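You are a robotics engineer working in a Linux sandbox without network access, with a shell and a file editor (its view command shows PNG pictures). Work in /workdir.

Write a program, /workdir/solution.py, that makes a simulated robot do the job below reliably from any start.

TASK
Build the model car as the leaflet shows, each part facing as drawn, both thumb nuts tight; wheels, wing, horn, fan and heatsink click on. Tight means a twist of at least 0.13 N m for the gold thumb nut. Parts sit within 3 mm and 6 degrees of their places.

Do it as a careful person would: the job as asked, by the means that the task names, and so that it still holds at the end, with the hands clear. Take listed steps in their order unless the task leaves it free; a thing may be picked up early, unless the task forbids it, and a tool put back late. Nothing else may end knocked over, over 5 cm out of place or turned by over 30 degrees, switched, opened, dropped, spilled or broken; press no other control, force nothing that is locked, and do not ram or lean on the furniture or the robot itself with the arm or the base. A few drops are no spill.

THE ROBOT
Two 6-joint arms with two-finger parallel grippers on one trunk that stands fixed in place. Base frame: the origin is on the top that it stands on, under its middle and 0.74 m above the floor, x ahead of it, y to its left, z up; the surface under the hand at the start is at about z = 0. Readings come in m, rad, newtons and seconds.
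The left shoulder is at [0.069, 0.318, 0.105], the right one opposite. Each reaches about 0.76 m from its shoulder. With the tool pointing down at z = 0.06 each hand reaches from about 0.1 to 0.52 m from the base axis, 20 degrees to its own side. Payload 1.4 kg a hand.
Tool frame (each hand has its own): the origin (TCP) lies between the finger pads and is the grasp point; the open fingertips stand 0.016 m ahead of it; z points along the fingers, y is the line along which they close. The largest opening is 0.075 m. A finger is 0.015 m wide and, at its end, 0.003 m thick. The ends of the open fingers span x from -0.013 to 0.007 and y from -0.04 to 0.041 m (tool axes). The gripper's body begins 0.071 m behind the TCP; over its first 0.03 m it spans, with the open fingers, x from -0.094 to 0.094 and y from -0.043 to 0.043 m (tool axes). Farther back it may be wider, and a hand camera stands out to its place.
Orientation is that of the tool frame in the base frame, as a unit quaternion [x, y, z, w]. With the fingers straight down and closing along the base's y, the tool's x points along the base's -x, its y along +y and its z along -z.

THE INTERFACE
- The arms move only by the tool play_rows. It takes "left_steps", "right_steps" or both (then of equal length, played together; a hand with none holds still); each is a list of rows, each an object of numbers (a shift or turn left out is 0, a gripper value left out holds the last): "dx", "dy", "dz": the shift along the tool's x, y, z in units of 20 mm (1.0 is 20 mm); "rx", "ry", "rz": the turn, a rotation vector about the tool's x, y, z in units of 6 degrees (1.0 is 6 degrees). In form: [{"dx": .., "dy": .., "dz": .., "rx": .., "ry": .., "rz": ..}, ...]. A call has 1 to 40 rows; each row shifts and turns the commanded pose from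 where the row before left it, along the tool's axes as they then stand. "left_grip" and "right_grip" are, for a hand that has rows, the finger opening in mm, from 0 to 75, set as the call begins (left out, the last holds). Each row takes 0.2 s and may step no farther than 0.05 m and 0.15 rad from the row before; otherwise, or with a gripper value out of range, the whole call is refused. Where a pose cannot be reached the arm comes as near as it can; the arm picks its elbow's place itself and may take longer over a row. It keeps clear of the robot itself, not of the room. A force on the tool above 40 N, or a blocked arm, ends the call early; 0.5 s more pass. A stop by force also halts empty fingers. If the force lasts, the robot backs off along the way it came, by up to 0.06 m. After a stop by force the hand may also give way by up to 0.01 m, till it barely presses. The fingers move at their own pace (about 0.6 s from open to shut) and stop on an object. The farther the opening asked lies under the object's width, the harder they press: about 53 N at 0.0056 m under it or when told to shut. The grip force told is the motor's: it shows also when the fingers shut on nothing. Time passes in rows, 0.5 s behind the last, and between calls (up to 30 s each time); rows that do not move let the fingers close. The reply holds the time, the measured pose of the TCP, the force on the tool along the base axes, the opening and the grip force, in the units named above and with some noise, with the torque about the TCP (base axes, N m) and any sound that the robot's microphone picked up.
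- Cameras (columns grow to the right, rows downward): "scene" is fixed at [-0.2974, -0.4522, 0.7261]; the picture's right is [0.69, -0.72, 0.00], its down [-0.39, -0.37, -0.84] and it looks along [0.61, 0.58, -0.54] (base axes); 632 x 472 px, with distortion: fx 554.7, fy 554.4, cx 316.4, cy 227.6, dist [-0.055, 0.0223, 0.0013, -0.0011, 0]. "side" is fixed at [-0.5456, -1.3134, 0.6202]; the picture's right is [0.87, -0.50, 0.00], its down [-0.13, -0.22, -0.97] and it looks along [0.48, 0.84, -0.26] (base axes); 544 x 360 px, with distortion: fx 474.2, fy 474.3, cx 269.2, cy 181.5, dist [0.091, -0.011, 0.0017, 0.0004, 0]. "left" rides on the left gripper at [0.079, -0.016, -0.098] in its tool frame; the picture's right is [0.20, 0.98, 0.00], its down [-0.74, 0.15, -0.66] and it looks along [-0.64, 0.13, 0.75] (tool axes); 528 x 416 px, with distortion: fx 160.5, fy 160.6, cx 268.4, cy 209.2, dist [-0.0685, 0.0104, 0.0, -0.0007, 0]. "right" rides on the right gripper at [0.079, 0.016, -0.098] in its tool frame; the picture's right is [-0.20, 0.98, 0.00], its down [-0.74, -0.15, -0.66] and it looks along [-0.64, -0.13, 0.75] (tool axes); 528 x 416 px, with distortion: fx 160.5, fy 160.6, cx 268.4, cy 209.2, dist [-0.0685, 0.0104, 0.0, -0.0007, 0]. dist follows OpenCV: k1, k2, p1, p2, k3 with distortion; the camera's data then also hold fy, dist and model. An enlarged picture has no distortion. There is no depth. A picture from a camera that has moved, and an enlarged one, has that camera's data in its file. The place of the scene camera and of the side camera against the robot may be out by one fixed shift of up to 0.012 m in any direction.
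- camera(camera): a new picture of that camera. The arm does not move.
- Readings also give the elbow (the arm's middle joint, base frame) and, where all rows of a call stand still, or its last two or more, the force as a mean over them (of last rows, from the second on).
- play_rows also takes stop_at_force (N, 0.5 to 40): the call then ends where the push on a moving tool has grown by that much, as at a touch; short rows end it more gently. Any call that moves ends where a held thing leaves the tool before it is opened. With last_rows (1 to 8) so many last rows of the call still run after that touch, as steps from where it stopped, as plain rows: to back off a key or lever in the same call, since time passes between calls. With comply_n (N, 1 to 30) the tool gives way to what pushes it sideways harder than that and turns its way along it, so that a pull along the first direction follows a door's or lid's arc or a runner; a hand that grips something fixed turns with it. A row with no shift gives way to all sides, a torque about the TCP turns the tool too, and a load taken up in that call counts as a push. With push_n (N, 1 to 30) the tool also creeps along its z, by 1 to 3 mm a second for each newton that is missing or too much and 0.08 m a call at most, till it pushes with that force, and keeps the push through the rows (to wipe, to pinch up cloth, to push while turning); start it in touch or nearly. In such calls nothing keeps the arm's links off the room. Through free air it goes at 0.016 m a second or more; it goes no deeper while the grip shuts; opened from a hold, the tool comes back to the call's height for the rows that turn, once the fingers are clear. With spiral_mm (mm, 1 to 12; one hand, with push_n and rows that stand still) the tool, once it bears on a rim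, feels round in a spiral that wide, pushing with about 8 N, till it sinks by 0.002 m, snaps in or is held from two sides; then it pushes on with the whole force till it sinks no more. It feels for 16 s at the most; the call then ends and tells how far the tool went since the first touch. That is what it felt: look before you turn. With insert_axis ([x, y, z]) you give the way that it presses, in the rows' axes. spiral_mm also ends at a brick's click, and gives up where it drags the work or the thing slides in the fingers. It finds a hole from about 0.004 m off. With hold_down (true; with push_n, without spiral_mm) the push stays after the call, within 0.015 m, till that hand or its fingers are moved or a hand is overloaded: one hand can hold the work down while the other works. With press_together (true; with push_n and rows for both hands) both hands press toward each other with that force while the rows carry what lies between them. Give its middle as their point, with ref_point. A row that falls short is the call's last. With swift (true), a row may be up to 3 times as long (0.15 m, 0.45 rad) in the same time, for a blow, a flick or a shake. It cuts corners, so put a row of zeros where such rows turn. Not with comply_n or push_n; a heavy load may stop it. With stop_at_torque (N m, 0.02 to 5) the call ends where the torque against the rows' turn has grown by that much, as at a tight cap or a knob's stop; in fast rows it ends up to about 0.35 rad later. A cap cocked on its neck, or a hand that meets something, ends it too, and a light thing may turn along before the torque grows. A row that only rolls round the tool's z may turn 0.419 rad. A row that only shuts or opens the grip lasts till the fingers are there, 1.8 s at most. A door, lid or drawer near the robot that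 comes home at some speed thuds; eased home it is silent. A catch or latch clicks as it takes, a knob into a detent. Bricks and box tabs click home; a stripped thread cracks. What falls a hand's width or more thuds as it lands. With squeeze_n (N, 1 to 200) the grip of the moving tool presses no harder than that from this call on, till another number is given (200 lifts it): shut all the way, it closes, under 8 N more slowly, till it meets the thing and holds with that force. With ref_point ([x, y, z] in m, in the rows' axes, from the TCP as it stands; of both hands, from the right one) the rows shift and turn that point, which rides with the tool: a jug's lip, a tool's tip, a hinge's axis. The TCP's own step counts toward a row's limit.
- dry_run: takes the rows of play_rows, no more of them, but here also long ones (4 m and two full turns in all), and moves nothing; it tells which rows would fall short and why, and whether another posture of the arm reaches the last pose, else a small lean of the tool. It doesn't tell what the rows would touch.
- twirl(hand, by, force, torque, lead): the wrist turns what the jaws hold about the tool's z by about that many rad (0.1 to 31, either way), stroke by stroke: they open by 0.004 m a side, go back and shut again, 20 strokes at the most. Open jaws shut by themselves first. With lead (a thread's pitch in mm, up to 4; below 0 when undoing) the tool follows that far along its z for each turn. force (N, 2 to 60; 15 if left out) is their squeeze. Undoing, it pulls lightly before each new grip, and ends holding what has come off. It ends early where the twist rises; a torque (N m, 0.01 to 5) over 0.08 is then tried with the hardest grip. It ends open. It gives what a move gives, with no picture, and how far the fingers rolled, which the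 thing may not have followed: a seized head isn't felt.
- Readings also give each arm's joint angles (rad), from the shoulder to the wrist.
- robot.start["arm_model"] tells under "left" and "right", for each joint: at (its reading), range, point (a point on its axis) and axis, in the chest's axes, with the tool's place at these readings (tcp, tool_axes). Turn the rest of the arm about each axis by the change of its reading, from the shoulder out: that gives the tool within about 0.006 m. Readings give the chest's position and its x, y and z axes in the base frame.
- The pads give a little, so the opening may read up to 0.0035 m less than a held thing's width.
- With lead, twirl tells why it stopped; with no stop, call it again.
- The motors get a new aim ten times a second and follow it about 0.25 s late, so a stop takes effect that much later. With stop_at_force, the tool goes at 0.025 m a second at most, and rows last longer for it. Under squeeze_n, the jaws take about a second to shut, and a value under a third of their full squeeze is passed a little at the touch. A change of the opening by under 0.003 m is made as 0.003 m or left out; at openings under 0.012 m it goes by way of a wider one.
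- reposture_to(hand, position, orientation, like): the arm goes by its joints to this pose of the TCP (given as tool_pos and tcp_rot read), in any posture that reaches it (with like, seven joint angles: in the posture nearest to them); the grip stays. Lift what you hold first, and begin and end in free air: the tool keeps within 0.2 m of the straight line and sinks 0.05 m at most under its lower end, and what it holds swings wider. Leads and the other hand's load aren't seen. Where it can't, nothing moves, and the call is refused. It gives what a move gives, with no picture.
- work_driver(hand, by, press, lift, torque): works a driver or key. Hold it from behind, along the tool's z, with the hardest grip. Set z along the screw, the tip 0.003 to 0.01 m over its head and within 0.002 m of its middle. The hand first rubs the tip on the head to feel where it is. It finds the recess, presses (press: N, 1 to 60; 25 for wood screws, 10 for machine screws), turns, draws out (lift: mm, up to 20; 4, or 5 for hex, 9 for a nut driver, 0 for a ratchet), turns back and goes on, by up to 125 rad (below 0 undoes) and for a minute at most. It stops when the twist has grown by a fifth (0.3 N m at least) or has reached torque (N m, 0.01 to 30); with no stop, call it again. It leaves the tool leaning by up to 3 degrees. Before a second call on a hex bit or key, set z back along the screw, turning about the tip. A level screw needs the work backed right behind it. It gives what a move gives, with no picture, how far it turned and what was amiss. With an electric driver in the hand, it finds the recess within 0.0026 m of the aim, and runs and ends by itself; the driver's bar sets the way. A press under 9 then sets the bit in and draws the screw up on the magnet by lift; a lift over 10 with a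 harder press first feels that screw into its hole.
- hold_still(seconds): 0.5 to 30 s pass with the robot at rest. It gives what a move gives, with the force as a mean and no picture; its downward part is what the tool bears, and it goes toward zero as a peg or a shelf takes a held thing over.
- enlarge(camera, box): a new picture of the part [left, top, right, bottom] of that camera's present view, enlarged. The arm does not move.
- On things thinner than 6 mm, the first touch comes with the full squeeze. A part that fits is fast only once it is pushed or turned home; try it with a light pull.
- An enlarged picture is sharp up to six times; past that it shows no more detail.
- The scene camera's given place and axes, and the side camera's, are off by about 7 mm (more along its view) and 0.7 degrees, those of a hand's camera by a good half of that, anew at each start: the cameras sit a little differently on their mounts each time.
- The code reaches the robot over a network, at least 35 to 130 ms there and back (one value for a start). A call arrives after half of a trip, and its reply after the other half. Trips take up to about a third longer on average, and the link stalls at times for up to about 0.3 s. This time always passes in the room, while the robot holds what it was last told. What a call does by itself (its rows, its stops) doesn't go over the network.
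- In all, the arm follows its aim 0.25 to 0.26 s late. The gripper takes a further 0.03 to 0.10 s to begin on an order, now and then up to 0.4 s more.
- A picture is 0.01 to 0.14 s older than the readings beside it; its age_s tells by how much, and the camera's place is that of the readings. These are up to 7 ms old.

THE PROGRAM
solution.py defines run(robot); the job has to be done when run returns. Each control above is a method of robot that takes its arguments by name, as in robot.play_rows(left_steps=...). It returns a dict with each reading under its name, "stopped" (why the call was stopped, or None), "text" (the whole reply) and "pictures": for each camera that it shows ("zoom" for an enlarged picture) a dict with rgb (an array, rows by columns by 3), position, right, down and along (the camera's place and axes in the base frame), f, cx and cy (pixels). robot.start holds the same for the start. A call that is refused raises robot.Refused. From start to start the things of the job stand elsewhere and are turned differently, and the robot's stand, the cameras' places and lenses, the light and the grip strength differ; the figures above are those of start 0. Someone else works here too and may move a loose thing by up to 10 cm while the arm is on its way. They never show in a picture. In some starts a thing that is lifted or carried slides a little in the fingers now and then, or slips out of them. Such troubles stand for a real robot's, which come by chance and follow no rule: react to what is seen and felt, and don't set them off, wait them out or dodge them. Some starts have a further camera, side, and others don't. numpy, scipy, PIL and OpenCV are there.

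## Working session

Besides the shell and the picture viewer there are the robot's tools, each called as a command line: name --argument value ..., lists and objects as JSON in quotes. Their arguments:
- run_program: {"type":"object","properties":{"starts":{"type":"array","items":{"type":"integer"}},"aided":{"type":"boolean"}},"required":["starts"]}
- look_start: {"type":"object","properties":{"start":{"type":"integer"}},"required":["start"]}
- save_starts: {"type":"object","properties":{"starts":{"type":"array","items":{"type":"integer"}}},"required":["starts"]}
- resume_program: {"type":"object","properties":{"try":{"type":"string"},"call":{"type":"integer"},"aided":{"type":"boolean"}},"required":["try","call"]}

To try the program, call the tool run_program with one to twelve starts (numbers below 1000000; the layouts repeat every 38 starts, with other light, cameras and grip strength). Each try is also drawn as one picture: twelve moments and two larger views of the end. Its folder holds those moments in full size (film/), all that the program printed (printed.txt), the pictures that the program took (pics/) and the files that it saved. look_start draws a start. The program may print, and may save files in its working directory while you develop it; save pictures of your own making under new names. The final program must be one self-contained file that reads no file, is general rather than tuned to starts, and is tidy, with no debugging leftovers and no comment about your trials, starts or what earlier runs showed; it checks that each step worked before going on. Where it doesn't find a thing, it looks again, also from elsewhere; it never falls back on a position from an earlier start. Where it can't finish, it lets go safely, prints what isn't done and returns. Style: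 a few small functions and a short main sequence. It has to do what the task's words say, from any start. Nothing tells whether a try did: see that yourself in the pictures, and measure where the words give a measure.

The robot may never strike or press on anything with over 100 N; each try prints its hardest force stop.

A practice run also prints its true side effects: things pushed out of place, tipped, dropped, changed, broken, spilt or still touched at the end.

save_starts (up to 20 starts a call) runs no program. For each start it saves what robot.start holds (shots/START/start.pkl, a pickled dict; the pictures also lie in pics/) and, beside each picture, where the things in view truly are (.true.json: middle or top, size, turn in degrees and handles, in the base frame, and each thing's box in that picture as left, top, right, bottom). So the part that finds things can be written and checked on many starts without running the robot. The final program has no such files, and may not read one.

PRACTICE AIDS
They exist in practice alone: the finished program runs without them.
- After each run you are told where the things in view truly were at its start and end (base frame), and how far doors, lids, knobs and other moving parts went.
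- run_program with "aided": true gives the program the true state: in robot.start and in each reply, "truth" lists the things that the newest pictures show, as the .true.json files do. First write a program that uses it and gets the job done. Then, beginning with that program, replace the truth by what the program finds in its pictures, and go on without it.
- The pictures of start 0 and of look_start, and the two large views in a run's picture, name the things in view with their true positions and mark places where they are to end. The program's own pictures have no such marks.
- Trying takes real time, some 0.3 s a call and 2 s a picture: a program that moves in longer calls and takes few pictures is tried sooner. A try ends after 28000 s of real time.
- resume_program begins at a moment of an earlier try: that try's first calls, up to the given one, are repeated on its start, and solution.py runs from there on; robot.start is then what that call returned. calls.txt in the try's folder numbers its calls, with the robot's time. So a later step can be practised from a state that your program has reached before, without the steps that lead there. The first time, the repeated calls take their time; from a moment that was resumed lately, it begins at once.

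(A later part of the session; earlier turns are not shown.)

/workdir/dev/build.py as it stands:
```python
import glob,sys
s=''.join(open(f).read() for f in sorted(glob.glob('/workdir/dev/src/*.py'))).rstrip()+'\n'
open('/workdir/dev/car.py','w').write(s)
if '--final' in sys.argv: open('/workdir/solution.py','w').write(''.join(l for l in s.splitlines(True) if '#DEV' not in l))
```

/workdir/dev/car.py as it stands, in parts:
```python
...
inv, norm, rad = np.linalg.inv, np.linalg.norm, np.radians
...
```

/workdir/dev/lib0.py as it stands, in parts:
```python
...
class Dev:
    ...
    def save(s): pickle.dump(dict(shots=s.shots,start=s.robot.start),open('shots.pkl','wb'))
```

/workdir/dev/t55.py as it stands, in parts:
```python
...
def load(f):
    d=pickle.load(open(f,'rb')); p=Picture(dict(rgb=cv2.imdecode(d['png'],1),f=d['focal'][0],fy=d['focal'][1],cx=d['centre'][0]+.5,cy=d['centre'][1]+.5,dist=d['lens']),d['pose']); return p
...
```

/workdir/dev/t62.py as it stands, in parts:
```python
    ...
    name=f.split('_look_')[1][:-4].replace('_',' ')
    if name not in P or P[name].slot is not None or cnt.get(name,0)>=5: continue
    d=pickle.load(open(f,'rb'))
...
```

```bash
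cd /workdir; export OMP_NUM_THREADS=1; python3 dev/build.py --final; python3 dev/lint.py | grep -v "^unused " | head; python3 -c "
import ast,solution; print('ok', len(open('solution.py').read().split('\n')))"; grep -n "DEV\|log(\|show(\|checkpoint\|open(\|pickle" solution.py | head; diff dev/final_057.py solution.py; cp solution.py dev/final_059.py; rm -rf dev/src_059; cp -r dev/src dev/src_059
```

```text
args line line 1130
ok 2271
444:    return np.log(tones ** (1 / GAMMA) + 15)
561:    first, second = np.split(np.log(np.array([PAINTS[name] for name in names], float).reshape(-1, 3) + 15)[index], 2)
1156:    tones, value = np.log(rgb + 0.06), rgb.max(-1)
333c333
<         self.remedies = itertools.cycle(REMEDIES[fastening].split())
---
>         self.remedies, self.alarm = itertools.cycle(REMEDIES[fastening].split()), 0
367,368c367,374
<     def lose(self, place):
<         self.pose, self.lost_at, self.placed = None, place, False
---
>     def lose(self, place, alarm=1):
>         self.pose, self.lost_at, self.placed, self.alarm = None, place, False, self.alarm + alarm
> 
>     def sides(self):
>         """The poses in which the part may have toppled over the origin, once it has been dropped or missed more than once."""
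>         tips = [turn("x", np.pi / 2) @ turn("z", rad(side)) for side in range(0, 360 // len(self.folds), 90) if self.alarm > 1]
>         heights = [carry(tip, self.body.corners)[:, 2] for tip in tips]
>         return [shift(*-carry(tip, [self.body.middle])[0, :2], -z.min()) @ tip for tip, z in zip(tips, heights) if np.ptp(z) < 2.2 * self.body.high[2]]
811c817
<                 part.lose(self.tool[:3, 3])
---
>                 part.lose(self.tool[:3, 3], 2)
1217,1224c1223,1231
<     yaws = np.arange(0, 359 / len(part.folds), 360 / (24 if part.body.radius < 45 else 48))
<     turns = turn("z", rad(yaws)) @ shift(*-part.body.middle[:2])
<     guesses = [guess for point in points for guess in search(picture, part.body, shift(*point[:2]) @ turns, radius, others)]
<     best = 0.0, None
<     for _, guess in sorted(guesses, key=lambda entry: -entry[0])[:3 + len(points)]:
<         pose, _, share = fit(picture, part.body, guess, spread(4, 4, level, 0.3, 0.3, 8), others, (3, 2, 1), 6)
<         if (clearance(others[1:], carry(pose, part.skin) + (0, 0, 1 - pose[2, 3]), 0) < 0).mean() < 0.2:
<             best = max(best, (share * likeness(picture, part, pose, others), pose), key=lambda entry: entry[0])
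---
>     rests, best = [(shift(*-part.body.middle[:2]), len(part.folds), spread(4, 4, level, 0.3, 0.3, 8), 1)], (0.0, None)
>     rests += [(side, 1, adjoint(inv(side)) @ spread(4, 4, level, 2, 2, 8) @ adjoint(inv(side)).T, 0.8) for side in part.sides()]
>     for rest, folds, doubt, chance in rests:
>         turns = turn("z", rad(np.arange(0, 359 / folds, 360 / (24 if part.body.radius < 45 else 48)))) @ rest
>         guesses = [guess for point in points for guess in search(picture, part.body, shift(*point[:2]) @ turns, radius, others)]
>         for _, guess in sorted(guesses, key=lambda entry: -entry[0])[:3 + len(points)]:
>             pose, _, share = fit(picture, part.body, guess, doubt, others, (3, 2, 1), 6)
>             if (clearance(others[1:], carry(pose, part.skin) + (0, 0, 1 + rest[2, 3] - pose[2, 3]), 0) < 0).mean() < 0.2:
>                 best = max(best, (chance * share * likeness(picture, part, pose, others), pose), key=lambda entry: entry[0])
1283a1291
>         wanted[0].alarm += 2 * (count == 8 and near is not None)
1394c1402
<     if part.pose[2, 3] < 6 and part.pose[2, 2] > 0.95 and not part.racked:
---
>     if part.pose[2, 3] < 9 and part.pose[2, 2] > 0.9 and not part.racked:
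1507c1515,1516
<     """A pose on the bench, drawn by chance; None unless it has that much room round it."""
---
>     """A pose on the bench, drawn by chance; None unless it has that much room round it. A toppled part is only set up so
>     far that it rights itself."""
1510a1520,1522
>     if part.pose[2, 2] < 0.5 and part.sides() and not part.thin:
>         pose = pose @ motion(np.r_[0, 0, 0, rad(20) * np.cross(part.pose[2, :3], UP)])
>         pose[2, 3] -= carry(pose, part.body.corners)[:, 2].min()
2069,2070c2081,2083
<     """Carries a part to its seat or to a better place; if that fails twice, back to where it lay."""
<     start, end = sound_plan(cell, part, aside)
---
>     """Carries a part to its seat or to a better place; if that fails twice, back to where it lay. How the motor is rolled
>     about its shaft hardly shows, so off the car it goes by way of the bench, where it rights itself."""
>     start, end = sound_plan(cell, part, aside or part.name == "motor" and part.pose[2, 3] > DECK / 2)
2162c2175
<             part.lose(part.middle)
---
>             part.lose(part.middle, 0)
2166c2179
<             part.lose(part.middle)
---
>             part.lose(part.middle, 0)
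2198a2212,2214
>     if part is cell.strap:  # flat on the bench, it leaves the fingertips less room
>         part.grips = [((0, y, 4.2), "x", 17) for y in (0, 56)]
>         part.find_grasps([0], 12)
2209c2225
<             for lost in part, cell.strap:
---
>             for lost in cell.strap, part:
```

```bash
cd /workdir/dev; export OMP_NUM_THREADS=1; python3 build.py >/dev/null; sed -i 's/or cnt.get(name,0)>=5: continue/or name not in sys.argv[1:] or cnt.get(name,0)>=14: continue/' t62.py; (timeout 40 python3 t62.py "speed controller" heatsink wing > /tmp/s.txt 2>&1 &); timeout 40 python3 t62.py motor; sort /tmp/s.txt; cd ..; cmp solution.py dev/final_059.py
```

```text
motor [0.38, 1.0, 0.3, 0.38, 1.0, 1.4] 
motor [0.37, 1.0, 0.3, 0.37, 1.0, 1.4] 
motor [0.58, 1.0, 0.3, 0.58, 1.0, 1.3] 
motor [0.29, 1.0, 0.3, 0.29, 1.0, 1.5] 
motor [0.35, 1.0, 0.3, 0.35, 1.0, 1.4] 
motor [0.28, 1.0, 0.3, 0.28, 1.0, 1.3] 
motor [0.43, 1.0, 0.3, 0.43, 1.0, 1.6] 
motor [0.42, 1.0, 0.3, 0.42, 1.0, 1.4] 
motor [0.0, 1.0, 0.2, 0.02, -0.1, 1.3] WRONG
motor [0.39, 1.0, 0.3, 0.39, 1.0, 1.4] 
motor [0.36, 1.0, 0.3, 0.36, 1.0, 1.3] 
motor [0.57, 1.0, 0.3, 0.57, 1.0, 1.3] 
motor [0.48, 1.0, 0.4, 0.48, 1.0, 1.4] 
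motor [0.34, 1.0, 0.3, 0.34, 1.0, 1.4] 
heatsink [0.19, 1.0, 0.4, 0.19, 1.0, 1.1] 
heatsink [0.58, 1.0, 0.5, 0.58, 1.0, 2.0] 
heatsink [0.6, 1.0, 0.6, 0.6, 1.0, 1.7] 
heatsink [0.66, 1.0, 0.5, 0.66, 1.0, 1.5] 
heatsink [0.66, 1.0, 0.5, 0.66, 1.0, 1.7] 
heatsink [0.69, 1.0, 0.5, 0.69, 1.0, 1.6] 
heatsink [0.72, 1.0, 0.5, 0.72, 1.0, 1.9] 
heatsink [0.75, 1.0, 0.4, 0.75, 1.0, 1.8] 
speed controller [0.6, 1.0, 0.2, 0.6, 1.0, 0.9] 
wing [0.35, 1.0, 0.5, 0.35, 1.0, 0.5] 
wing [0.51, 1.0, 0.5, 0.51, 1.0, 0.5] 
wing [0.54, 1.0, 0.5, 0.54, 1.0, 0.5] 
wing [0.62, 1.0, 0.4, 0.62, 1.0, 0.4] 
wing [0.7, 1.0, 0.5, 0.7, 1.0, 0.5] 
```

run_program --starts '[316,317,318,319,320,321,322,323,324,325]'

```text
start 316: the program ran to its end; ended at 2358 s after 1820 calls; force stops 0; side effects: none; picture: runs/059_start316/film.png
truly, at the start (base frame, m): car motor middle [0.123, 0.162, 0.022], turned 94.0 degrees; steering servo middle [0.397, 0.378, 0.017], turned 139.0 degrees; yellow receiver middle [0.152, 0.598, 0.009], turned -150.0 degrees; green speed controller middle [0.138, 0.503, 0.012], turned 40.0 degrees; hardcase battery middle [0.342, 0.216, 0.012], turned 53.0 degrees; battery strap middle [0.145, 0.38, 0.012], turned -90.0 degrees; front bumper middle [0.257, 0.781, 0.008], turned -83.0 degrees; body post middle [0.375, 0.74, 0.04], turned -90.0 degrees; body post middle [0.375, 0.69, 0.04], turned -90.0 degrees; aerial tube middle [0.374, 0.637, 0.061], turned -90.0 degrees; motor heatsink middle [0.077, 0.076, 0.009], turned 13.0 degrees; steering horn middle [0.089, 0.762, 0.006], turned 162.0 degrees; gold thumb nut middle [-0.028, 0.418, 0.007], turned -96.0 degrees; gold thumb nut middle [0.309, 0.6, 0.007], turned 80.0 degrees;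 rear wing middle [0.217, 0.17, 0.011], turned 163.0 degrees; car wheel middle [0.34, 0.089, 0.034], turned -90.0 degrees
truly, at the end (base frame, m): car motor middle [0.283, 0.253, 0.055], turned -90.0 degrees; steering servo middle [0.321, 0.447, 0.05], turned -90.0 degrees; yellow receiver middle [0.321, 0.393, 0.042], turned -90.0 degrees; green speed controller middle [0.32, 0.337, 0.045], turned -90.0 degrees; hardcase battery middle [0.262, 0.372, 0.045], turned 90.0 degrees; battery strap middle [0.262, 0.372, 0.059], turned 90.0 degrees; front bumper middle [0.291, 0.544, 0.041], turned -91.0 degrees; body post middle [0.261, 0.54, 0.068], turned -105.0 degrees; body post middle [0.321, 0.539, 0.068], turned -91.0 degrees; aerial tube middle [0.336, 0.297, 0.089], turned -139.0 degrees; motor heatsink middle [0.291, 0.253, 0.08], turned 90.0 degrees; steering horn middle [0.314, 0.457, 0.067], turned -90.0 degrees; cooling fan middle [0.32, 0.337, 0.059], turned 89.0 degrees; gold thumb nut middle [0.262, 0.314, 0.068], turned -83.0 degrees; gold thumb nut middle [0.262, 0.432, 0.068], turned -46.0 degrees; rear wing middle [0.289, 0.187, 0.107], turned -90.0 degrees
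the heatsink hasn't gone home
no free way for the left arm
no free way for the left arm
The car is built.

start 317: the program ran to its end; ended at 2197 s after 1803 calls; force stops 0; side effects: none; picture: runs/059_start317/film.png
truly, at the start (base frame, m): car motor middle [0.191, -0.083, 0.022], turned -110.0 degrees; steering servo middle [0.489, 0.367, 0.017], turned 63.0 degrees; yellow receiver middle [0.173, 0.598, 0.009], turned 143.0 degrees; green speed controller middle [0.234, 0.64, 0.012], turned -86.0 degrees; hardcase battery middle [0.135, 0.166, 0.012], turned -175.0 degrees; battery strap middle [0.245, 0.28, 0.012], turned -90.0 degrees; front bumper middle [0.32, 0.533, 0.008], turned 112.0 degrees; body post middle [0.475, 0.64, 0.04], turned -90.0 degrees; body post middle [0.475, 0.59, 0.04], turned -90.0 degrees; aerial tube middle [0.474, 0.537, 0.061], turned -90.0 degrees; motor heatsink middle [0.474, -0.166, 0.009], turned 66.0 degrees; steering horn middle [0.302, 0.153, 0.006], turned -115.0 degrees; cooling fan middle [0.323, 0.719, 0.006], turned -38.0 degrees; gold thumb nut middle [0.488, 0.472, 0.007], turned -34.0 degrees; rear wing middle [0.267, 0.006, 0.011], turned 75.0 degrees; car wheel middle [0.44, -0.011, 0.034], turned -90.0 degrees
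truly, at the end (base frame, m): car motor middle [0.385, 0.155, 0.055], turned -90.0 degrees; steering servo middle [0.421, 0.349, 0.05], turned -90.0 degrees; yellow receiver middle [0.421, 0.294, 0.042], turned 90.0 degrees; green speed controller middle [0.422, 0.239, 0.045], turned -90.0 degrees; hardcase battery middle [0.363, 0.274, 0.045], turned -90.0 degrees; battery strap middle [0.362, 0.274, 0.059], turned 90.0 degrees; front bumper middle [0.39, 0.445, 0.041], turned -90.0 degrees; body post middle [0.36, 0.441, 0.068], turned -105.0 degrees; body post middle [0.42, 0.441, 0.068], turned -105.0 degrees; aerial tube middle [0.437, 0.199, 0.089], turned -163.0 degrees; motor heatsink middle [0.393, 0.155, 0.08], turned 90.0 degrees; steering horn middle [0.413, 0.358, 0.067], turned -89.0 degrees; cooling fan middle [0.422, 0.239, 0.059], turned -180.0 degrees; gold thumb nut middle [0.362, 0.333, 0.068], turned 159.0 degrees; gold thumb nut middle [0.363, 0.215, 0.068], turned -98.0 degrees; rear wing middle [0.391, 0.088, 0.107], turned -90.0 degrees
the fan doesn't enter its seat
the fan has slid too far in the fingers
the heatsink is not where it was
The car is built.

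start 318: the program ran to its end; ended at 2628 s after 2226 calls; force stops 0; side effects: none; picture: runs/059_start318/film.png
truly, at the start (base frame, m): car motor middle [0.12, -0.149, 0.022], turned 150.0 degrees; steering servo middle [0.248, 0.115, 0.017], turned -107.0 degrees; yellow receiver middle [0.153, 0.141, 0.009], turned 30.0 degrees; green speed controller middle [0.608, 0.238, 0.012], turned -150.0 degrees; hardcase battery middle [0.278, -0.217, 0.012], turned -75.0 degrees; battery strap middle [0.245, -0.07, 0.012], turned -90.0 degrees; front bumper middle [0.35, 0.227, 0.008], turned 180.0 degrees; body post middle [0.475, 0.29, 0.04], turned -90.0 degrees; body post middle [0.475, 0.24, 0.04], turned -90.0 degrees; aerial tube middle [0.474, 0.187, 0.061], turned -90.0 degrees; motor heatsink middle [0.699, -0.392, 0.009], turned -178.0 degrees; cooling fan middle [0.284, 0.342, 0.006], turned -103.0 degrees; gold thumb nut middle [0.389, 0.129, 0.007], turned -45.0 degrees; gold thumb nut middle [0.508, -0.018, 0.007], turned 70.0 degrees; rear wing middle [0.163, -0.459, 0.011], turned 158.0 degrees; car wheel middle [0.44, -0.361, 0.034], turned -90.0 degrees
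truly, at the end (base frame, m): car motor middle [0.384, -0.195, 0.055], turned -90.0 degrees; steering servo middle [0.42, -0.001, 0.05], turned -90.0 degrees; yellow receiver middle [0.42, -0.055, 0.042], turned -90.0 degrees; green speed controller middle [0.42, -0.11, 0.045], turned 90.0 degrees; hardcase battery middle [0.361, -0.076, 0.045], turned -90.0 degrees; battery strap middle [0.361, -0.076, 0.059], turned -90.0 degrees; front bumper middle [0.389, 0.096, 0.041], turned -90.0 degrees; body post middle [0.359, 0.091, 0.068], turned -119.0 degrees; body post middle [0.419, 0.091, 0.068], turned -104.0 degrees; aerial tube middle [0.436, -0.151, 0.089], turned -122.0 degrees; motor heatsink middle [0.392, -0.195, 0.08], turned 91.0 degrees; steering horn middle [0.412, 0.009, 0.067], turned -90.0 degrees; cooling fan middle [0.42, -0.11, 0.059], turned 90.0 degrees; gold thumb nut middle [0.362, -0.135, 0.068], turned -132.0 degrees; gold thumb nut middle [0.362, -0.017, 0.068], turned -164.0 degrees; rear wing middle [0.39, -0.261, 0.107], turned -91.0 degrees
the fan hasn't gone home
the horn doesn't lie as it seemed to
the wheel doesn't enter its seat
The car is built.

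start 319: the program ran to its end; ended at 2148 s after 1815 calls; force stops 0; side effects: none; picture: runs/059_start319/film.png
truly, at the start (base frame, m): car motor middle [0.61, -0.233, 0.022], turned -15.0 degrees; steering servo middle [0.278, -0.21, 0.017], turned -55.0 degrees; yellow receiver middle [0.38, 0.284, 0.009], turned 137.0 degrees; green speed controller middle [0.3, 0.481, 0.012], turned 167.0 degrees; hardcase battery middle [0.156, -0.001, 0.012], turned 176.0 degrees; battery strap middle [0.245, 0.03, 0.012], turned -90.0 degrees; front bumper middle [0.561, 0.398, 0.008], turned 29.0 degrees; body post middle [0.475, 0.39, 0.04], turned -90.0 degrees; body post middle [0.475, 0.34, 0.04], turned -90.0 degrees; aerial tube middle [0.474, 0.287, 0.061], turned -90.0 degrees; motor heatsink middle [0.281, -0.104, 0.009], turned -128.0 degrees; steering horn middle [0.269, 0.314, 0.006], turned -140.0 degrees; cooling fan middle [0.345, 0.363, 0.006], turned -119.0 degrees; gold thumb nut middle [0.19, 0.252, 0.007], turned -67.0 degrees; gold thumb nut middle [0.373, 0.22, 0.007], turned 8.0 degrees; rear wing middle [0.349, -0.344, 0.011], turned -174.0 degrees
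truly, at the end (base frame, m): car motor middle [0.385, -0.095, 0.055], turned -90.0 degrees; steering servo middle [0.421, 0.099, 0.05], turned -90.0 degrees; yellow receiver middle [0.421, 0.045, 0.042], turned 90.0 degrees; green speed controller middle [0.422, -0.011, 0.045], turned 90.0 degrees; hardcase battery middle [0.362, 0.023, 0.045], turned 90.0 degrees; battery strap middle [0.362, 0.024, 0.059], turned -90.0 degrees; front bumper middle [0.389, 0.195, 0.041], turned -89.0 degrees; body post middle [0.359, 0.19, 0.068], turned -121.0 degrees; body post middle [0.419, 0.191, 0.068], turned -105.0 degrees; aerial tube middle [0.435, -0.049, 0.089], turned -135.0 degrees; motor heatsink middle [0.393, -0.095, 0.08], turned -90.0 degrees; steering horn middle [0.413, 0.109, 0.067], turned -89.0 degrees; cooling fan middle [0.422, -0.011, 0.059], turned 180.0 degrees; gold thumb nut middle [0.362, -0.036, 0.068], turned 80.0 degrees; gold thumb nut middle [0.362, 0.082, 0.068], turned -130.0 degrees; rear wing middle [0.391, -0.162, 0.107], turned -90.0 degrees
the bumper doesn't lie as it seemed to
the wheel doesn't enter its seat
The car is built.

start 320: the program ran to its end; ended at 1503 s after 1104 calls; force stops 0; side effects: none; picture: runs/059_start320/film.png
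truly, at the start (base frame, m): car motor middle [0.116, -0.129, 0.022], turned -81.0 degrees; steering servo middle [0.347, 0.423, 0.017], turned -49.0 degrees; yellow receiver middle [0.243, 0.322, 0.009], turned -161.0 degrees; green speed controller middle [0.536, 0.573, 0.012], turned -65.0 degrees; hardcase battery middle [0.188, -0.003, 0.012], turned 26.0 degrees; battery strap middle [0.245, 0.13, 0.012], turned -90.0 degrees; front bumper middle [0.262, 0.536, 0.008], turned -173.0 degrees; body post middle [0.475, 0.49, 0.04], turned -90.0 degrees; body post middle [0.475, 0.44, 0.04], turned -90.0 degrees; aerial tube middle [0.474, 0.387, 0.061], turned -90.0 degrees; motor heatsink middle [0.403, -0.295, 0.009], turned 123.0 degrees; steering horn middle [0.304, 0.032, 0.006], turned 115.0 degrees; cooling fan middle [0.179, 0.167, 0.006], turned -179.0 degrees; gold thumb nut middle [0.192, 0.273, 0.007], turned -136.0 degrees; gold thumb nut middle [0.293, 0.189, 0.007], turned 167.0 degrees; rear wing middle [0.256, -0.189, 0.011], turned -8.0 degrees
truly, at the end (base frame, m): car motor middle [0.384, 0.005, 0.055], turned -90.0 degrees; steering servo middle [0.421, 0.199, 0.05], turned -90.0 degrees; yellow receiver middle [0.42, 0.144, 0.042], turned -90.0 degrees; green speed controller middle [0.42, 0.089, 0.045], turned -90.0 degrees; hardcase battery middle [0.362, 0.124, 0.045], turned 90.0 degrees; battery strap middle [0.361, 0.123, 0.059], turned -90.0 degrees; front bumper middle [0.39, 0.295, 0.041], turned -90.0 degrees; body post middle [0.475, 0.49, 0.04], turned -90.0 degrees; body post middle [0.475, 0.44, 0.04], turned -90.0 degrees; aerial tube middle [0.474, 0.387, 0.061], turned -90.0 degrees; motor heatsink middle [0.392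, 0.005, 0.08], turned 90.0 degrees; steering horn middle [0.413, 0.208, 0.067], turned -90.0 degrees; cooling fan middle [0.42, 0.089, 0.059], turned -180.0 degrees; gold thumb nut middle [0.362, 0.183, 0.068], turned 59.0 degrees; gold thumb nut middle [0.362, 0.065, 0.068], turned 78.0 degrees; rear wing middle [0.407, -0.087, 0.011], turned -90.0 degrees
the wing is not where it was
the wing is not on its seat
the hands can't get at the wing
the hands can't get at the wing
Not fitted: wing, aerial, body post, body post, wheel, wheel, wheel, wheel

start 321: the program ran to its end; ended at 2364 s after 1808 calls; force stops 0; side effects: none; picture: runs/059_start321/film.png
truly, at the start (base frame, m): car motor middle [0.115, 0.07, 0.022], turned 44.0 degrees; steering servo middle [0.585, 0.698, 0.017], turned -92.0 degrees; yellow receiver middle [0.243, 0.721, 0.009], turned -92.0 degrees; green speed controller middle [0.167, 0.507, 0.012], turned -71.0 degrees; hardcase battery middle [0.227, -0.073, 0.012], turned 143.0 degrees; battery strap middle [0.245, 0.28, 0.012], turned -90.0 degrees; front bumper middle [0.397, 0.69, 0.008], turned -21.0 degrees; body post middle [0.475, 0.64, 0.04], turned -90.0 degrees; body post middle [0.475, 0.59, 0.04], turned -90.0 degrees; aerial tube middle [0.474, 0.537, 0.061], turned -90.0 degrees; motor heatsink middle [0.586, -0.11, 0.009], turned -6.0 degrees; steering horn middle [0.292, 0.518, 0.006], turned 17.0 degrees; cooling fan middle [0.286, 0.38, 0.006], turned -89.0 degrees; gold thumb nut middle [0.225, 0.542, 0.007], turned -10.0 degrees; gold thumb nut middle [0.226, 0.427, 0.007], turned -76.0 degrees; rear wing middle [0.371, -0.075, 0.011], turned 4.0 degrees
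truly, at the end (base frame, m): car motor middle [0.385, 0.155, 0.055], turned -90.0 degrees; steering servo middle [0.421, 0.349, 0.05], turned -90.0 degrees; yellow receiver middle [0.421, 0.296, 0.042], turned 90.0 degrees; green speed controller middle [0.421, 0.239, 0.045], turned -90.0 degrees; hardcase battery middle [0.362, 0.274, 0.045], turned 90.0 degrees; battery strap middle [0.362, 0.275, 0.059], turned 90.0 degrees; front bumper middle [0.39, 0.445, 0.041], turned -90.0 degrees; body post middle [0.36, 0.441, 0.068], turned -104.0 degrees; body post middle [0.419, 0.441, 0.068], turned -106.0 degrees; aerial tube middle [0.438, 0.197, 0.089], turned -133.0 degrees; motor heatsink middle [0.393, 0.155, 0.08], turned 90.0 degrees; steering horn middle [0.413, 0.359, 0.067], turned -89.0 degrees; cooling fan middle [0.421, 0.239, 0.059], turned 90.0 degrees; gold thumb nut middle [0.362, 0.333, 0.068], turned 150.0 degrees; gold thumb nut middle [0.363, 0.215, 0.068], turned -51.0 degrees; rear wing middle [0.391, 0.088, 0.107], turned -90.0 degrees
the servo has slid too far in the fingers
the servo has slid too far in the fingers
the servo doesn't enter its seat
the servo has slid too far in the fingers
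The car is built.

start 322: the program ran to its end; ended at 2841 s after 2277 calls; force stops 0; side effects: none; picture: runs/059_start322/film.png
truly, at the start (base frame, m): car motor middle [0.163, -0.131, 0.022], turned 84.0 degrees; steering servo middle [0.292, 0.054, 0.017], turned 61.0 degrees; yellow receiver middle [0.46, 0.152, 0.009], turned 174.0 degrees; green speed controller middle [0.188, 0.092, 0.012], turned -55.0 degrees; hardcase battery middle [0.236, 0.222, 0.012], turned -44.0 degrees; battery strap middle [0.245, 0.03, 0.012], turned -90.0 degrees; front bumper middle [0.353, 0.349, 0.008], turned -109.0 degrees; body post middle [0.475, 0.39, 0.04], turned -90.0 degrees; body post middle [0.475, 0.34, 0.04], turned -90.0 degrees; aerial tube middle [0.474, 0.287, 0.061], turned -90.0 degrees; motor heatsink middle [0.06, -0.14, 0.009], turned -161.0 degrees; steering horn middle [0.157, 0.341, 0.006], turned -89.0 degrees; cooling fan middle [0.455, 0.463, 0.006], turned -94.0 degrees; gold thumb nut middle [0.358, -0.144, 0.007], turned -149.0 degrees; rear wing middle [0.325, -0.308, 0.011], turned 6.0 degrees; car wheel middle [0.44, -0.261, 0.034], turned -90.0 degrees
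truly, at the end (base frame, m): car motor middle [0.385, -0.094, 0.055], turned -89.0 degrees; steering servo middle [0.42, 0.1, 0.05], turned -89.0 degrees; yellow receiver middle [0.421, 0.046, 0.042], turned 91.0 degrees; green speed controller middle [0.421, -0.01, 0.045], turned -90.0 degrees; hardcase battery middle [0.362, 0.024, 0.045], turned -90.0 degrees; battery strap middle [0.362, 0.025, 0.059], turned -90.0 degrees; front bumper middle [0.389, 0.196, 0.041], turned -89.0 degrees; body post middle [0.358, 0.191, 0.068], turned -118.0 degrees; body post middle [0.418, 0.192, 0.068], turned -105.0 degrees; aerial tube middle [0.437, -0.047, 0.089], turned -141.0 degrees; motor heatsink middle [0.393, -0.094, 0.08], turned -89.0 degrees; steering horn middle [0.412, 0.11, 0.067], turned -89.0 degrees; cooling fan middle [0.421, -0.01, 0.059], turned -180.0 degrees; gold thumb nut middle [0.362, -0.034, 0.068], turned 42.0 degrees; gold thumb nut middle [0.362, 0.084, 0.068], turned -146.0 degrees; rear wing middle [0.391, -0.161, 0.107], turned -89.0 degrees
the servo has slid too far in the fingers
the servo has slid too far in the fingers
the motor is not where it was
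the battery hasn't gone home
the fan doesn't lie as it seemed to
the fan hasn't gone home
the bumper hasn't gone home
the bumper hasn't gone home
the bumper hasn't gone home
the wheel has slipped out of the fingers
The car is built.

start 323: the program ran to its end; ended at 2383 s after 1969 calls; force stops 0; side effects: none; picture: runs/059_start323/film.png
truly, at the start (base frame, m): car motor middle [0.334, -0.436, 0.022], turned 5.0 degrees; steering servo middle [0.356, 0.26, 0.017], turned 84.0 degrees; yellow receiver middle [0.238, 0.307, 0.009], turned 76.0 degrees; green speed controller middle [0.629, 0.229, 0.012], turned 16.0 degrees; hardcase battery middle [0.131, -0.003, 0.012], turned -148.0 degrees; battery strap middle [0.245, -0.07, 0.012], turned -90.0 degrees; front bumper middle [0.352, 0.362, 0.008], turned -47.0 degrees; body post middle [0.475, 0.29, 0.04], turned -90.0 degrees; body post middle [0.475, 0.24, 0.04], turned -90.0 degrees; aerial tube middle [0.474, 0.187, 0.061], turned -90.0 degrees; motor heatsink middle [0.216, -0.284, 0.009], turned -31.0 degrees; cooling fan middle [0.136, 0.137, 0.006], turned -161.0 degrees; gold thumb nut middle [0.412, 0.083, 0.007], turned -48.0 degrees; gold thumb nut middle [0.307, -0.027, 0.007], turned 104.0 degrees; rear wing middle [0.155, -0.43, 0.011], turned 166.0 degrees; car wheel middle [0.44, -0.361, 0.034], turned -90.0 degrees
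truly, at the end (base frame, m): car motor middle [0.385, -0.195, 0.055], turned -89.0 degrees; steering servo middle [0.42, -0.001, 0.05], turned -90.0 degrees; yellow receiver middle [0.421, -0.055, 0.042], turned -90.0 degrees; green speed controller middle [0.421, -0.111, 0.045], turned -90.0 degrees; hardcase battery middle [0.362, -0.077, 0.045], turned -90.0 degrees; battery strap middle [0.362, -0.076, 0.059], turned -90.0 degrees; front bumper middle [0.389, 0.095, 0.041], turned -90.0 degrees; body post middle [0.359, 0.091, 0.068], turned -118.0 degrees; body post middle [0.419, 0.091, 0.068], turned -121.0 degrees; aerial tube middle [0.437, -0.151, 0.089], turned -138.0 degrees; motor heatsink middle [0.393, -0.195, 0.08], turned -90.0 degrees; steering horn middle [0.412, 0.009, 0.067], turned -89.0 degrees; cooling fan middle [0.421, -0.111, 0.059], turned -89.0 degrees; gold thumb nut middle [0.362, -0.017, 0.068], turned 92.0 degrees; gold thumb nut middle [0.362, -0.135, 0.068], turned -96.0 degrees; rear wing middle [0.391, -0.262, 0.107], turned -90.0 degrees
the hands can't get at the horn
the servo doesn't lie as it seemed to
The car is built.

start 324: the program ran to its end; ended at 2654 s after 2068 calls; force stops 0; side effects: none; picture: runs/059_start324/film.png
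truly, at the start (base frame, m): car motor middle [0.105, -0.077, 0.022], turned -141.0 degrees; steering servo middle [0.184, 0.256, 0.017], turned 60.0 degrees; yellow receiver middle [0.151, 0.418, 0.009], turned 26.0 degrees; green speed controller middle [0.059, 0.444, 0.012], turned 158.0 degrees; hardcase battery middle [0.189, 0.166, 0.012], turned -178.0 degrees; battery strap middle [0.245, 0.28, 0.012], turned -90.0 degrees; front bumper middle [0.267, 0.602, 0.008], turned 53.0 degrees; body post middle [0.475, 0.64, 0.04], turned -90.0 degrees; body post middle [0.475, 0.59, 0.04], turned -90.0 degrees; aerial tube middle [0.474, 0.537, 0.061], turned -90.0 degrees; motor heatsink middle [0.382, -0.132, 0.009], turned 31.0 degrees; steering horn middle [0.225, 0.396, 0.006], turned -127.0 degrees; cooling fan middle [0.389, 0.632, 0.006], turned 23.0 degrees; gold thumb nut middle [0.645, 0.563, 0.007], turned 2.0 degrees; gold thumb nut middle [0.496, 0.471, 0.007], turned -27.0 degrees; rear wing middle [0.266, -0.021, 0.011], turned 123.0 degrees
truly, at the end (base frame, m): car motor middle [0.385, 0.154, 0.055], turned -90.0 degrees; steering servo middle [0.421, 0.348, 0.05], turned -90.0 degrees; yellow receiver middle [0.421, 0.294, 0.042], turned -90.0 degrees; green speed controller middle [0.422, 0.238, 0.045], turned 90.0 degrees; hardcase battery middle [0.363, 0.273, 0.045], turned -90.0 degrees; battery strap middle [0.362, 0.272, 0.059], turned 90.0 degrees; front bumper middle [0.39, 0.444, 0.041], turned -90.0 degrees; body post middle [0.36, 0.44, 0.068], turned -105.0 degrees; body post middle [0.42, 0.44, 0.068], turned -105.0 degrees; aerial tube middle [0.434, 0.196, 0.089], turned -139.0 degrees; motor heatsink middle [0.393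, 0.154, 0.08], turned 90.0 degrees; steering horn middle [0.413, 0.358, 0.067], turned -89.0 degrees; cooling fan middle [0.422, 0.238, 0.059], turned 0.0 degrees; gold thumb nut middle [0.362, 0.332, 0.068], turned -180.0 degrees; gold thumb nut middle [0.363, 0.214, 0.068], turned -34.0 degrees; rear wing middle [0.391, 0.087, 0.107], turned -89.0 degrees
the fingers missed the strap
the fingers missed the strap
the speed controller doesn't lie as it seemed to
the fan hasn't gone home
the horn doesn't lie as it seemed to
the wing is not on its seat
The car is built.

start 325: the program ran to its end; ended at 2077 s after 1835 calls; force stops 0; side effects: none; picture: runs/059_start325/film.png
truly, at the start (base frame, m): car motor middle [0.22, -0.328, 0.022], turned -87.0 degrees; steering servo middle [0.273, 0.14, 0.017], turned -167.0 degrees; yellow receiver middle [0.352, 0.194, 0.009], turned 2.0 degrees; green speed controller middle [0.386, 0.386, 0.012], turned 50.0 degrees; hardcase battery middle [0.148, -0.088, 0.012], turned -175.0 degrees; battery strap middle [0.245, -0.07, 0.012], turned -90.0 degrees; front bumper middle [0.537, 0.259, 0.008], turned 3.0 degrees; body post middle [0.475, 0.29, 0.04], turned -90.0 degrees; body post middle [0.475, 0.24, 0.04], turned -90.0 degrees; aerial tube middle [0.474, 0.187, 0.061], turned -90.0 degrees; motor heatsink middle [0.168, -0.192, 0.009], turned 167.0 degrees; steering horn middle [0.101, 0.165, 0.006], turned 153.0 degrees; cooling fan middle [0.338, 0.135, 0.006], turned 37.0 degrees; gold thumb nut middle [0.194, 0.08, 0.007], turned 119.0 degrees; gold thumb nut middle [0.225, 0.331, 0.007], turned -154.0 degrees; rear wing middle [0.319, -0.403, 0.011], turned 7.0 degrees
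truly, at the end (base frame, m): car motor middle [0.383, -0.195, 0.055], turned -90.0 degrees; steering servo middle [0.42, -0.002, 0.05], turned -90.0 degrees; yellow receiver middle [0.42, -0.055, 0.042], turned 90.0 degrees; green speed controller middle [0.42, -0.112, 0.045], turned -90.0 degrees; hardcase battery middle [0.362, -0.077, 0.045], turned -90.0 degrees; battery strap middle [0.361, -0.076, 0.059], turned -91.0 degrees; front bumper middle [0.39, 0.095, 0.041], turned -90.0 degrees; body post middle [0.475, 0.29, 0.04], turned -90.0 degrees; body post middle [0.475, 0.24, 0.04], turned -90.0 degrees; aerial tube middle [0.285, -0.418, 0.003], turned -60.0 degrees; motor heatsink middle [0.391, -0.195, 0.08], turned -90.0 degrees; steering horn middle [0.412, 0.008, 0.067], turned -90.0 degrees; cooling fan middle [0.42, -0.112, 0.059], turned -90.0 degrees; gold thumb nut middle [0.361, -0.136, 0.068], turned -169.0 degrees; gold thumb nut middle [0.362, -0.018, 0.068], turned -167.0 degrees; rear wing middle [0.389, -0.262, 0.107], turned -89.0 degrees
the hands can't get at the horn
the servo is not where it was
the fan hasn't gone home
the heatsink doesn't lie as it seemed to
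the aerial doesn't enter its seat
the aerial doesn't enter its seat
the fingers missed the aerial
the aerial is not where it was
the aerial doesn't lie as it seemed to
solution.py:1501: RuntimeWarning: invalid value encountered in matmul
  tools = shift(*part.pose[:2, 3], height + 2) @ tips
solution.py:1332: RuntimeWarning: invalid value encountered in matmul
  q = arm.joints(shift(*offset) @ tools[live] @ shift(z=-back))
the hands can't get at the aerial
no grasp takes the aerial to its seat
Not fitted: aerial, body post, body post, wheel, wheel, wheel, wheel
```

```bash
cd /workdir/runs; export OMP_NUM_THREADS=1; python3 - <<'E'
import json,glob,numpy as np
from PIL import Image,ImageDraw
def sheet(run,seat,lo,hi,out,n=20):
    rows=[]
    for f in sorted(glob.glob(f'{run}/pics/*_zoom.json'),key=lambda f:int(f.split('/')[-1].split('_')[0])):
        k=int(f.split('/')[-1].split('_')[0]); d=json.load(open(f))
        if lo<=k<=hi and np.linalg.norm(np.array(d['position'])*1000-seat)<260: rows.append((k,f))
    print(run,[k for k,_ in rows]); rows=rows[:n]
    W=Image.new('RGB',(5*317,251*((len(rows)+4)//5)))
    for i,(k,f) in enumerate(rows):
        im=Image.open(f[:-4]+'png').convert('RGB').resize((317,251)); ImageDraw.Draw(im).text((3,3),str(k),fill=(255,0,0)); W.paste(im,(i%5*317,i//5*251))
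    W.save(out)
sheet('059_start320',(390,-58,110),1020,1200,'/tmp/a.png')
E
tail -2 059_start320/calls.txt; ls 059_start320/pics | sort -n | tail -1
```

```text
059_start320 [1042, 1046, 1057, 1075, 1106, 1108, 1117, 1122, 1126, 1129, 1143, 1159, 1163, 1167]
1103 1502.0 s play_rows
1104 1502.9 s reposture_to
1167_zoom.png
```

View /tmp/a.png

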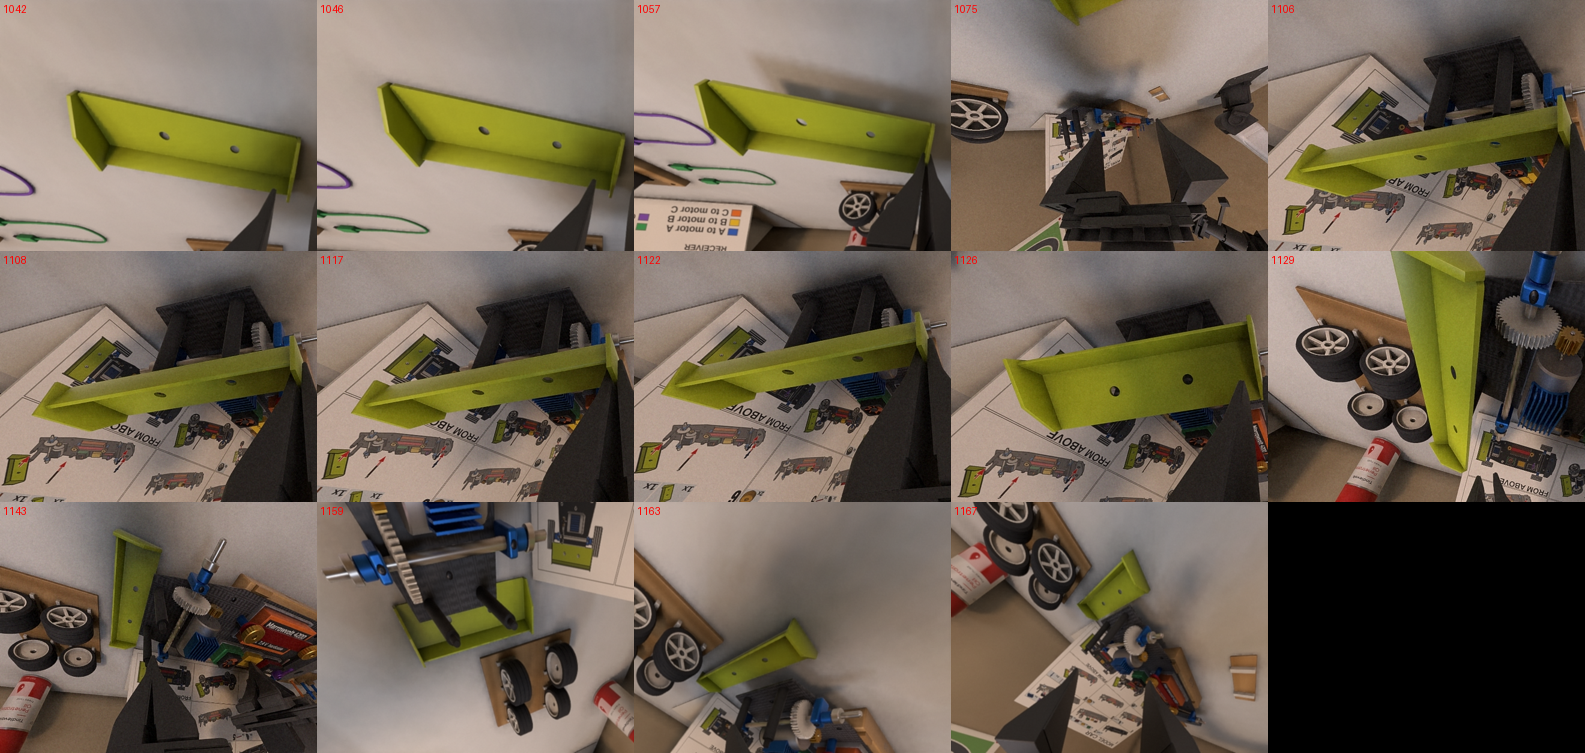

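View /workdir/runs/059_start325/film.png

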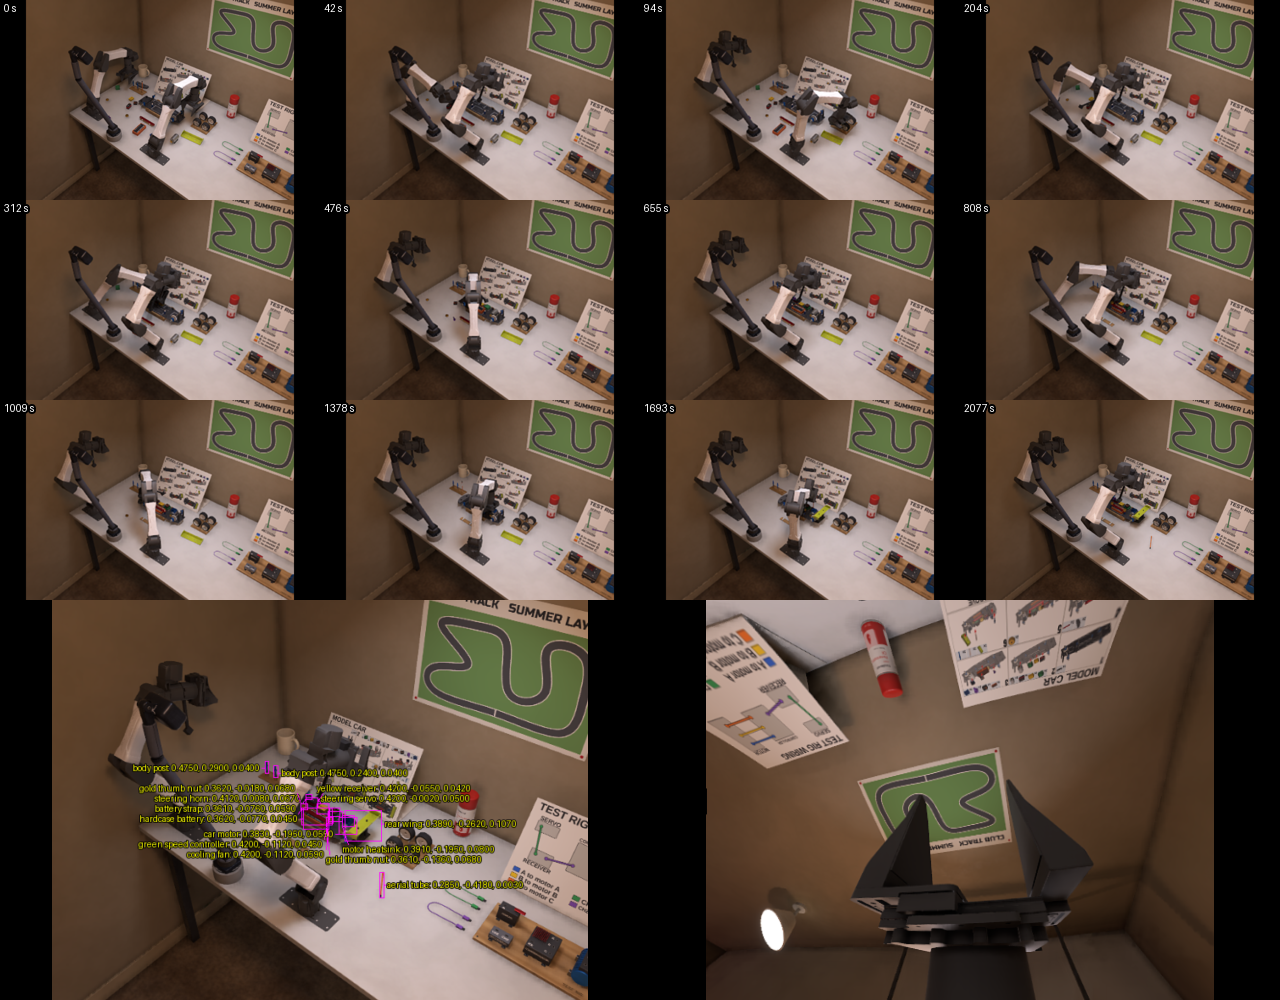

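```bash
cd /workdir/runs; export OMP_NUM_THREADS=1; python3 - <<'E'
import json,glob,numpy as np
from PIL import Image,ImageDraw
run='059_start325'; rows=[]
for f in sorted(glob.glob(f'{run}/pics/*_zoom.json'),key=lambda f:int(f.split('/')[-1].split('_')[0])):
    k=int(f.split('/')[-1].split('_')[0]); rows.append((k,f,np.array(json.load(open(f))['position'])))
rows=rows[-24:]
W=Image.new('RGB',(6*264,210*4))
for i,(k,f,p) in enumerate(rows):
    im=Image.open(f[:-4]+'png').convert('RGB').resize((264,210)); ImageDraw.Draw(im).text((3,3),f'{k} {p.round(2)}',fill=(255,0,0)); W.paste(im,(i%6*264,i//6*210))
W.save('/tmp/a.png')
E
```

```text
(no output)
```

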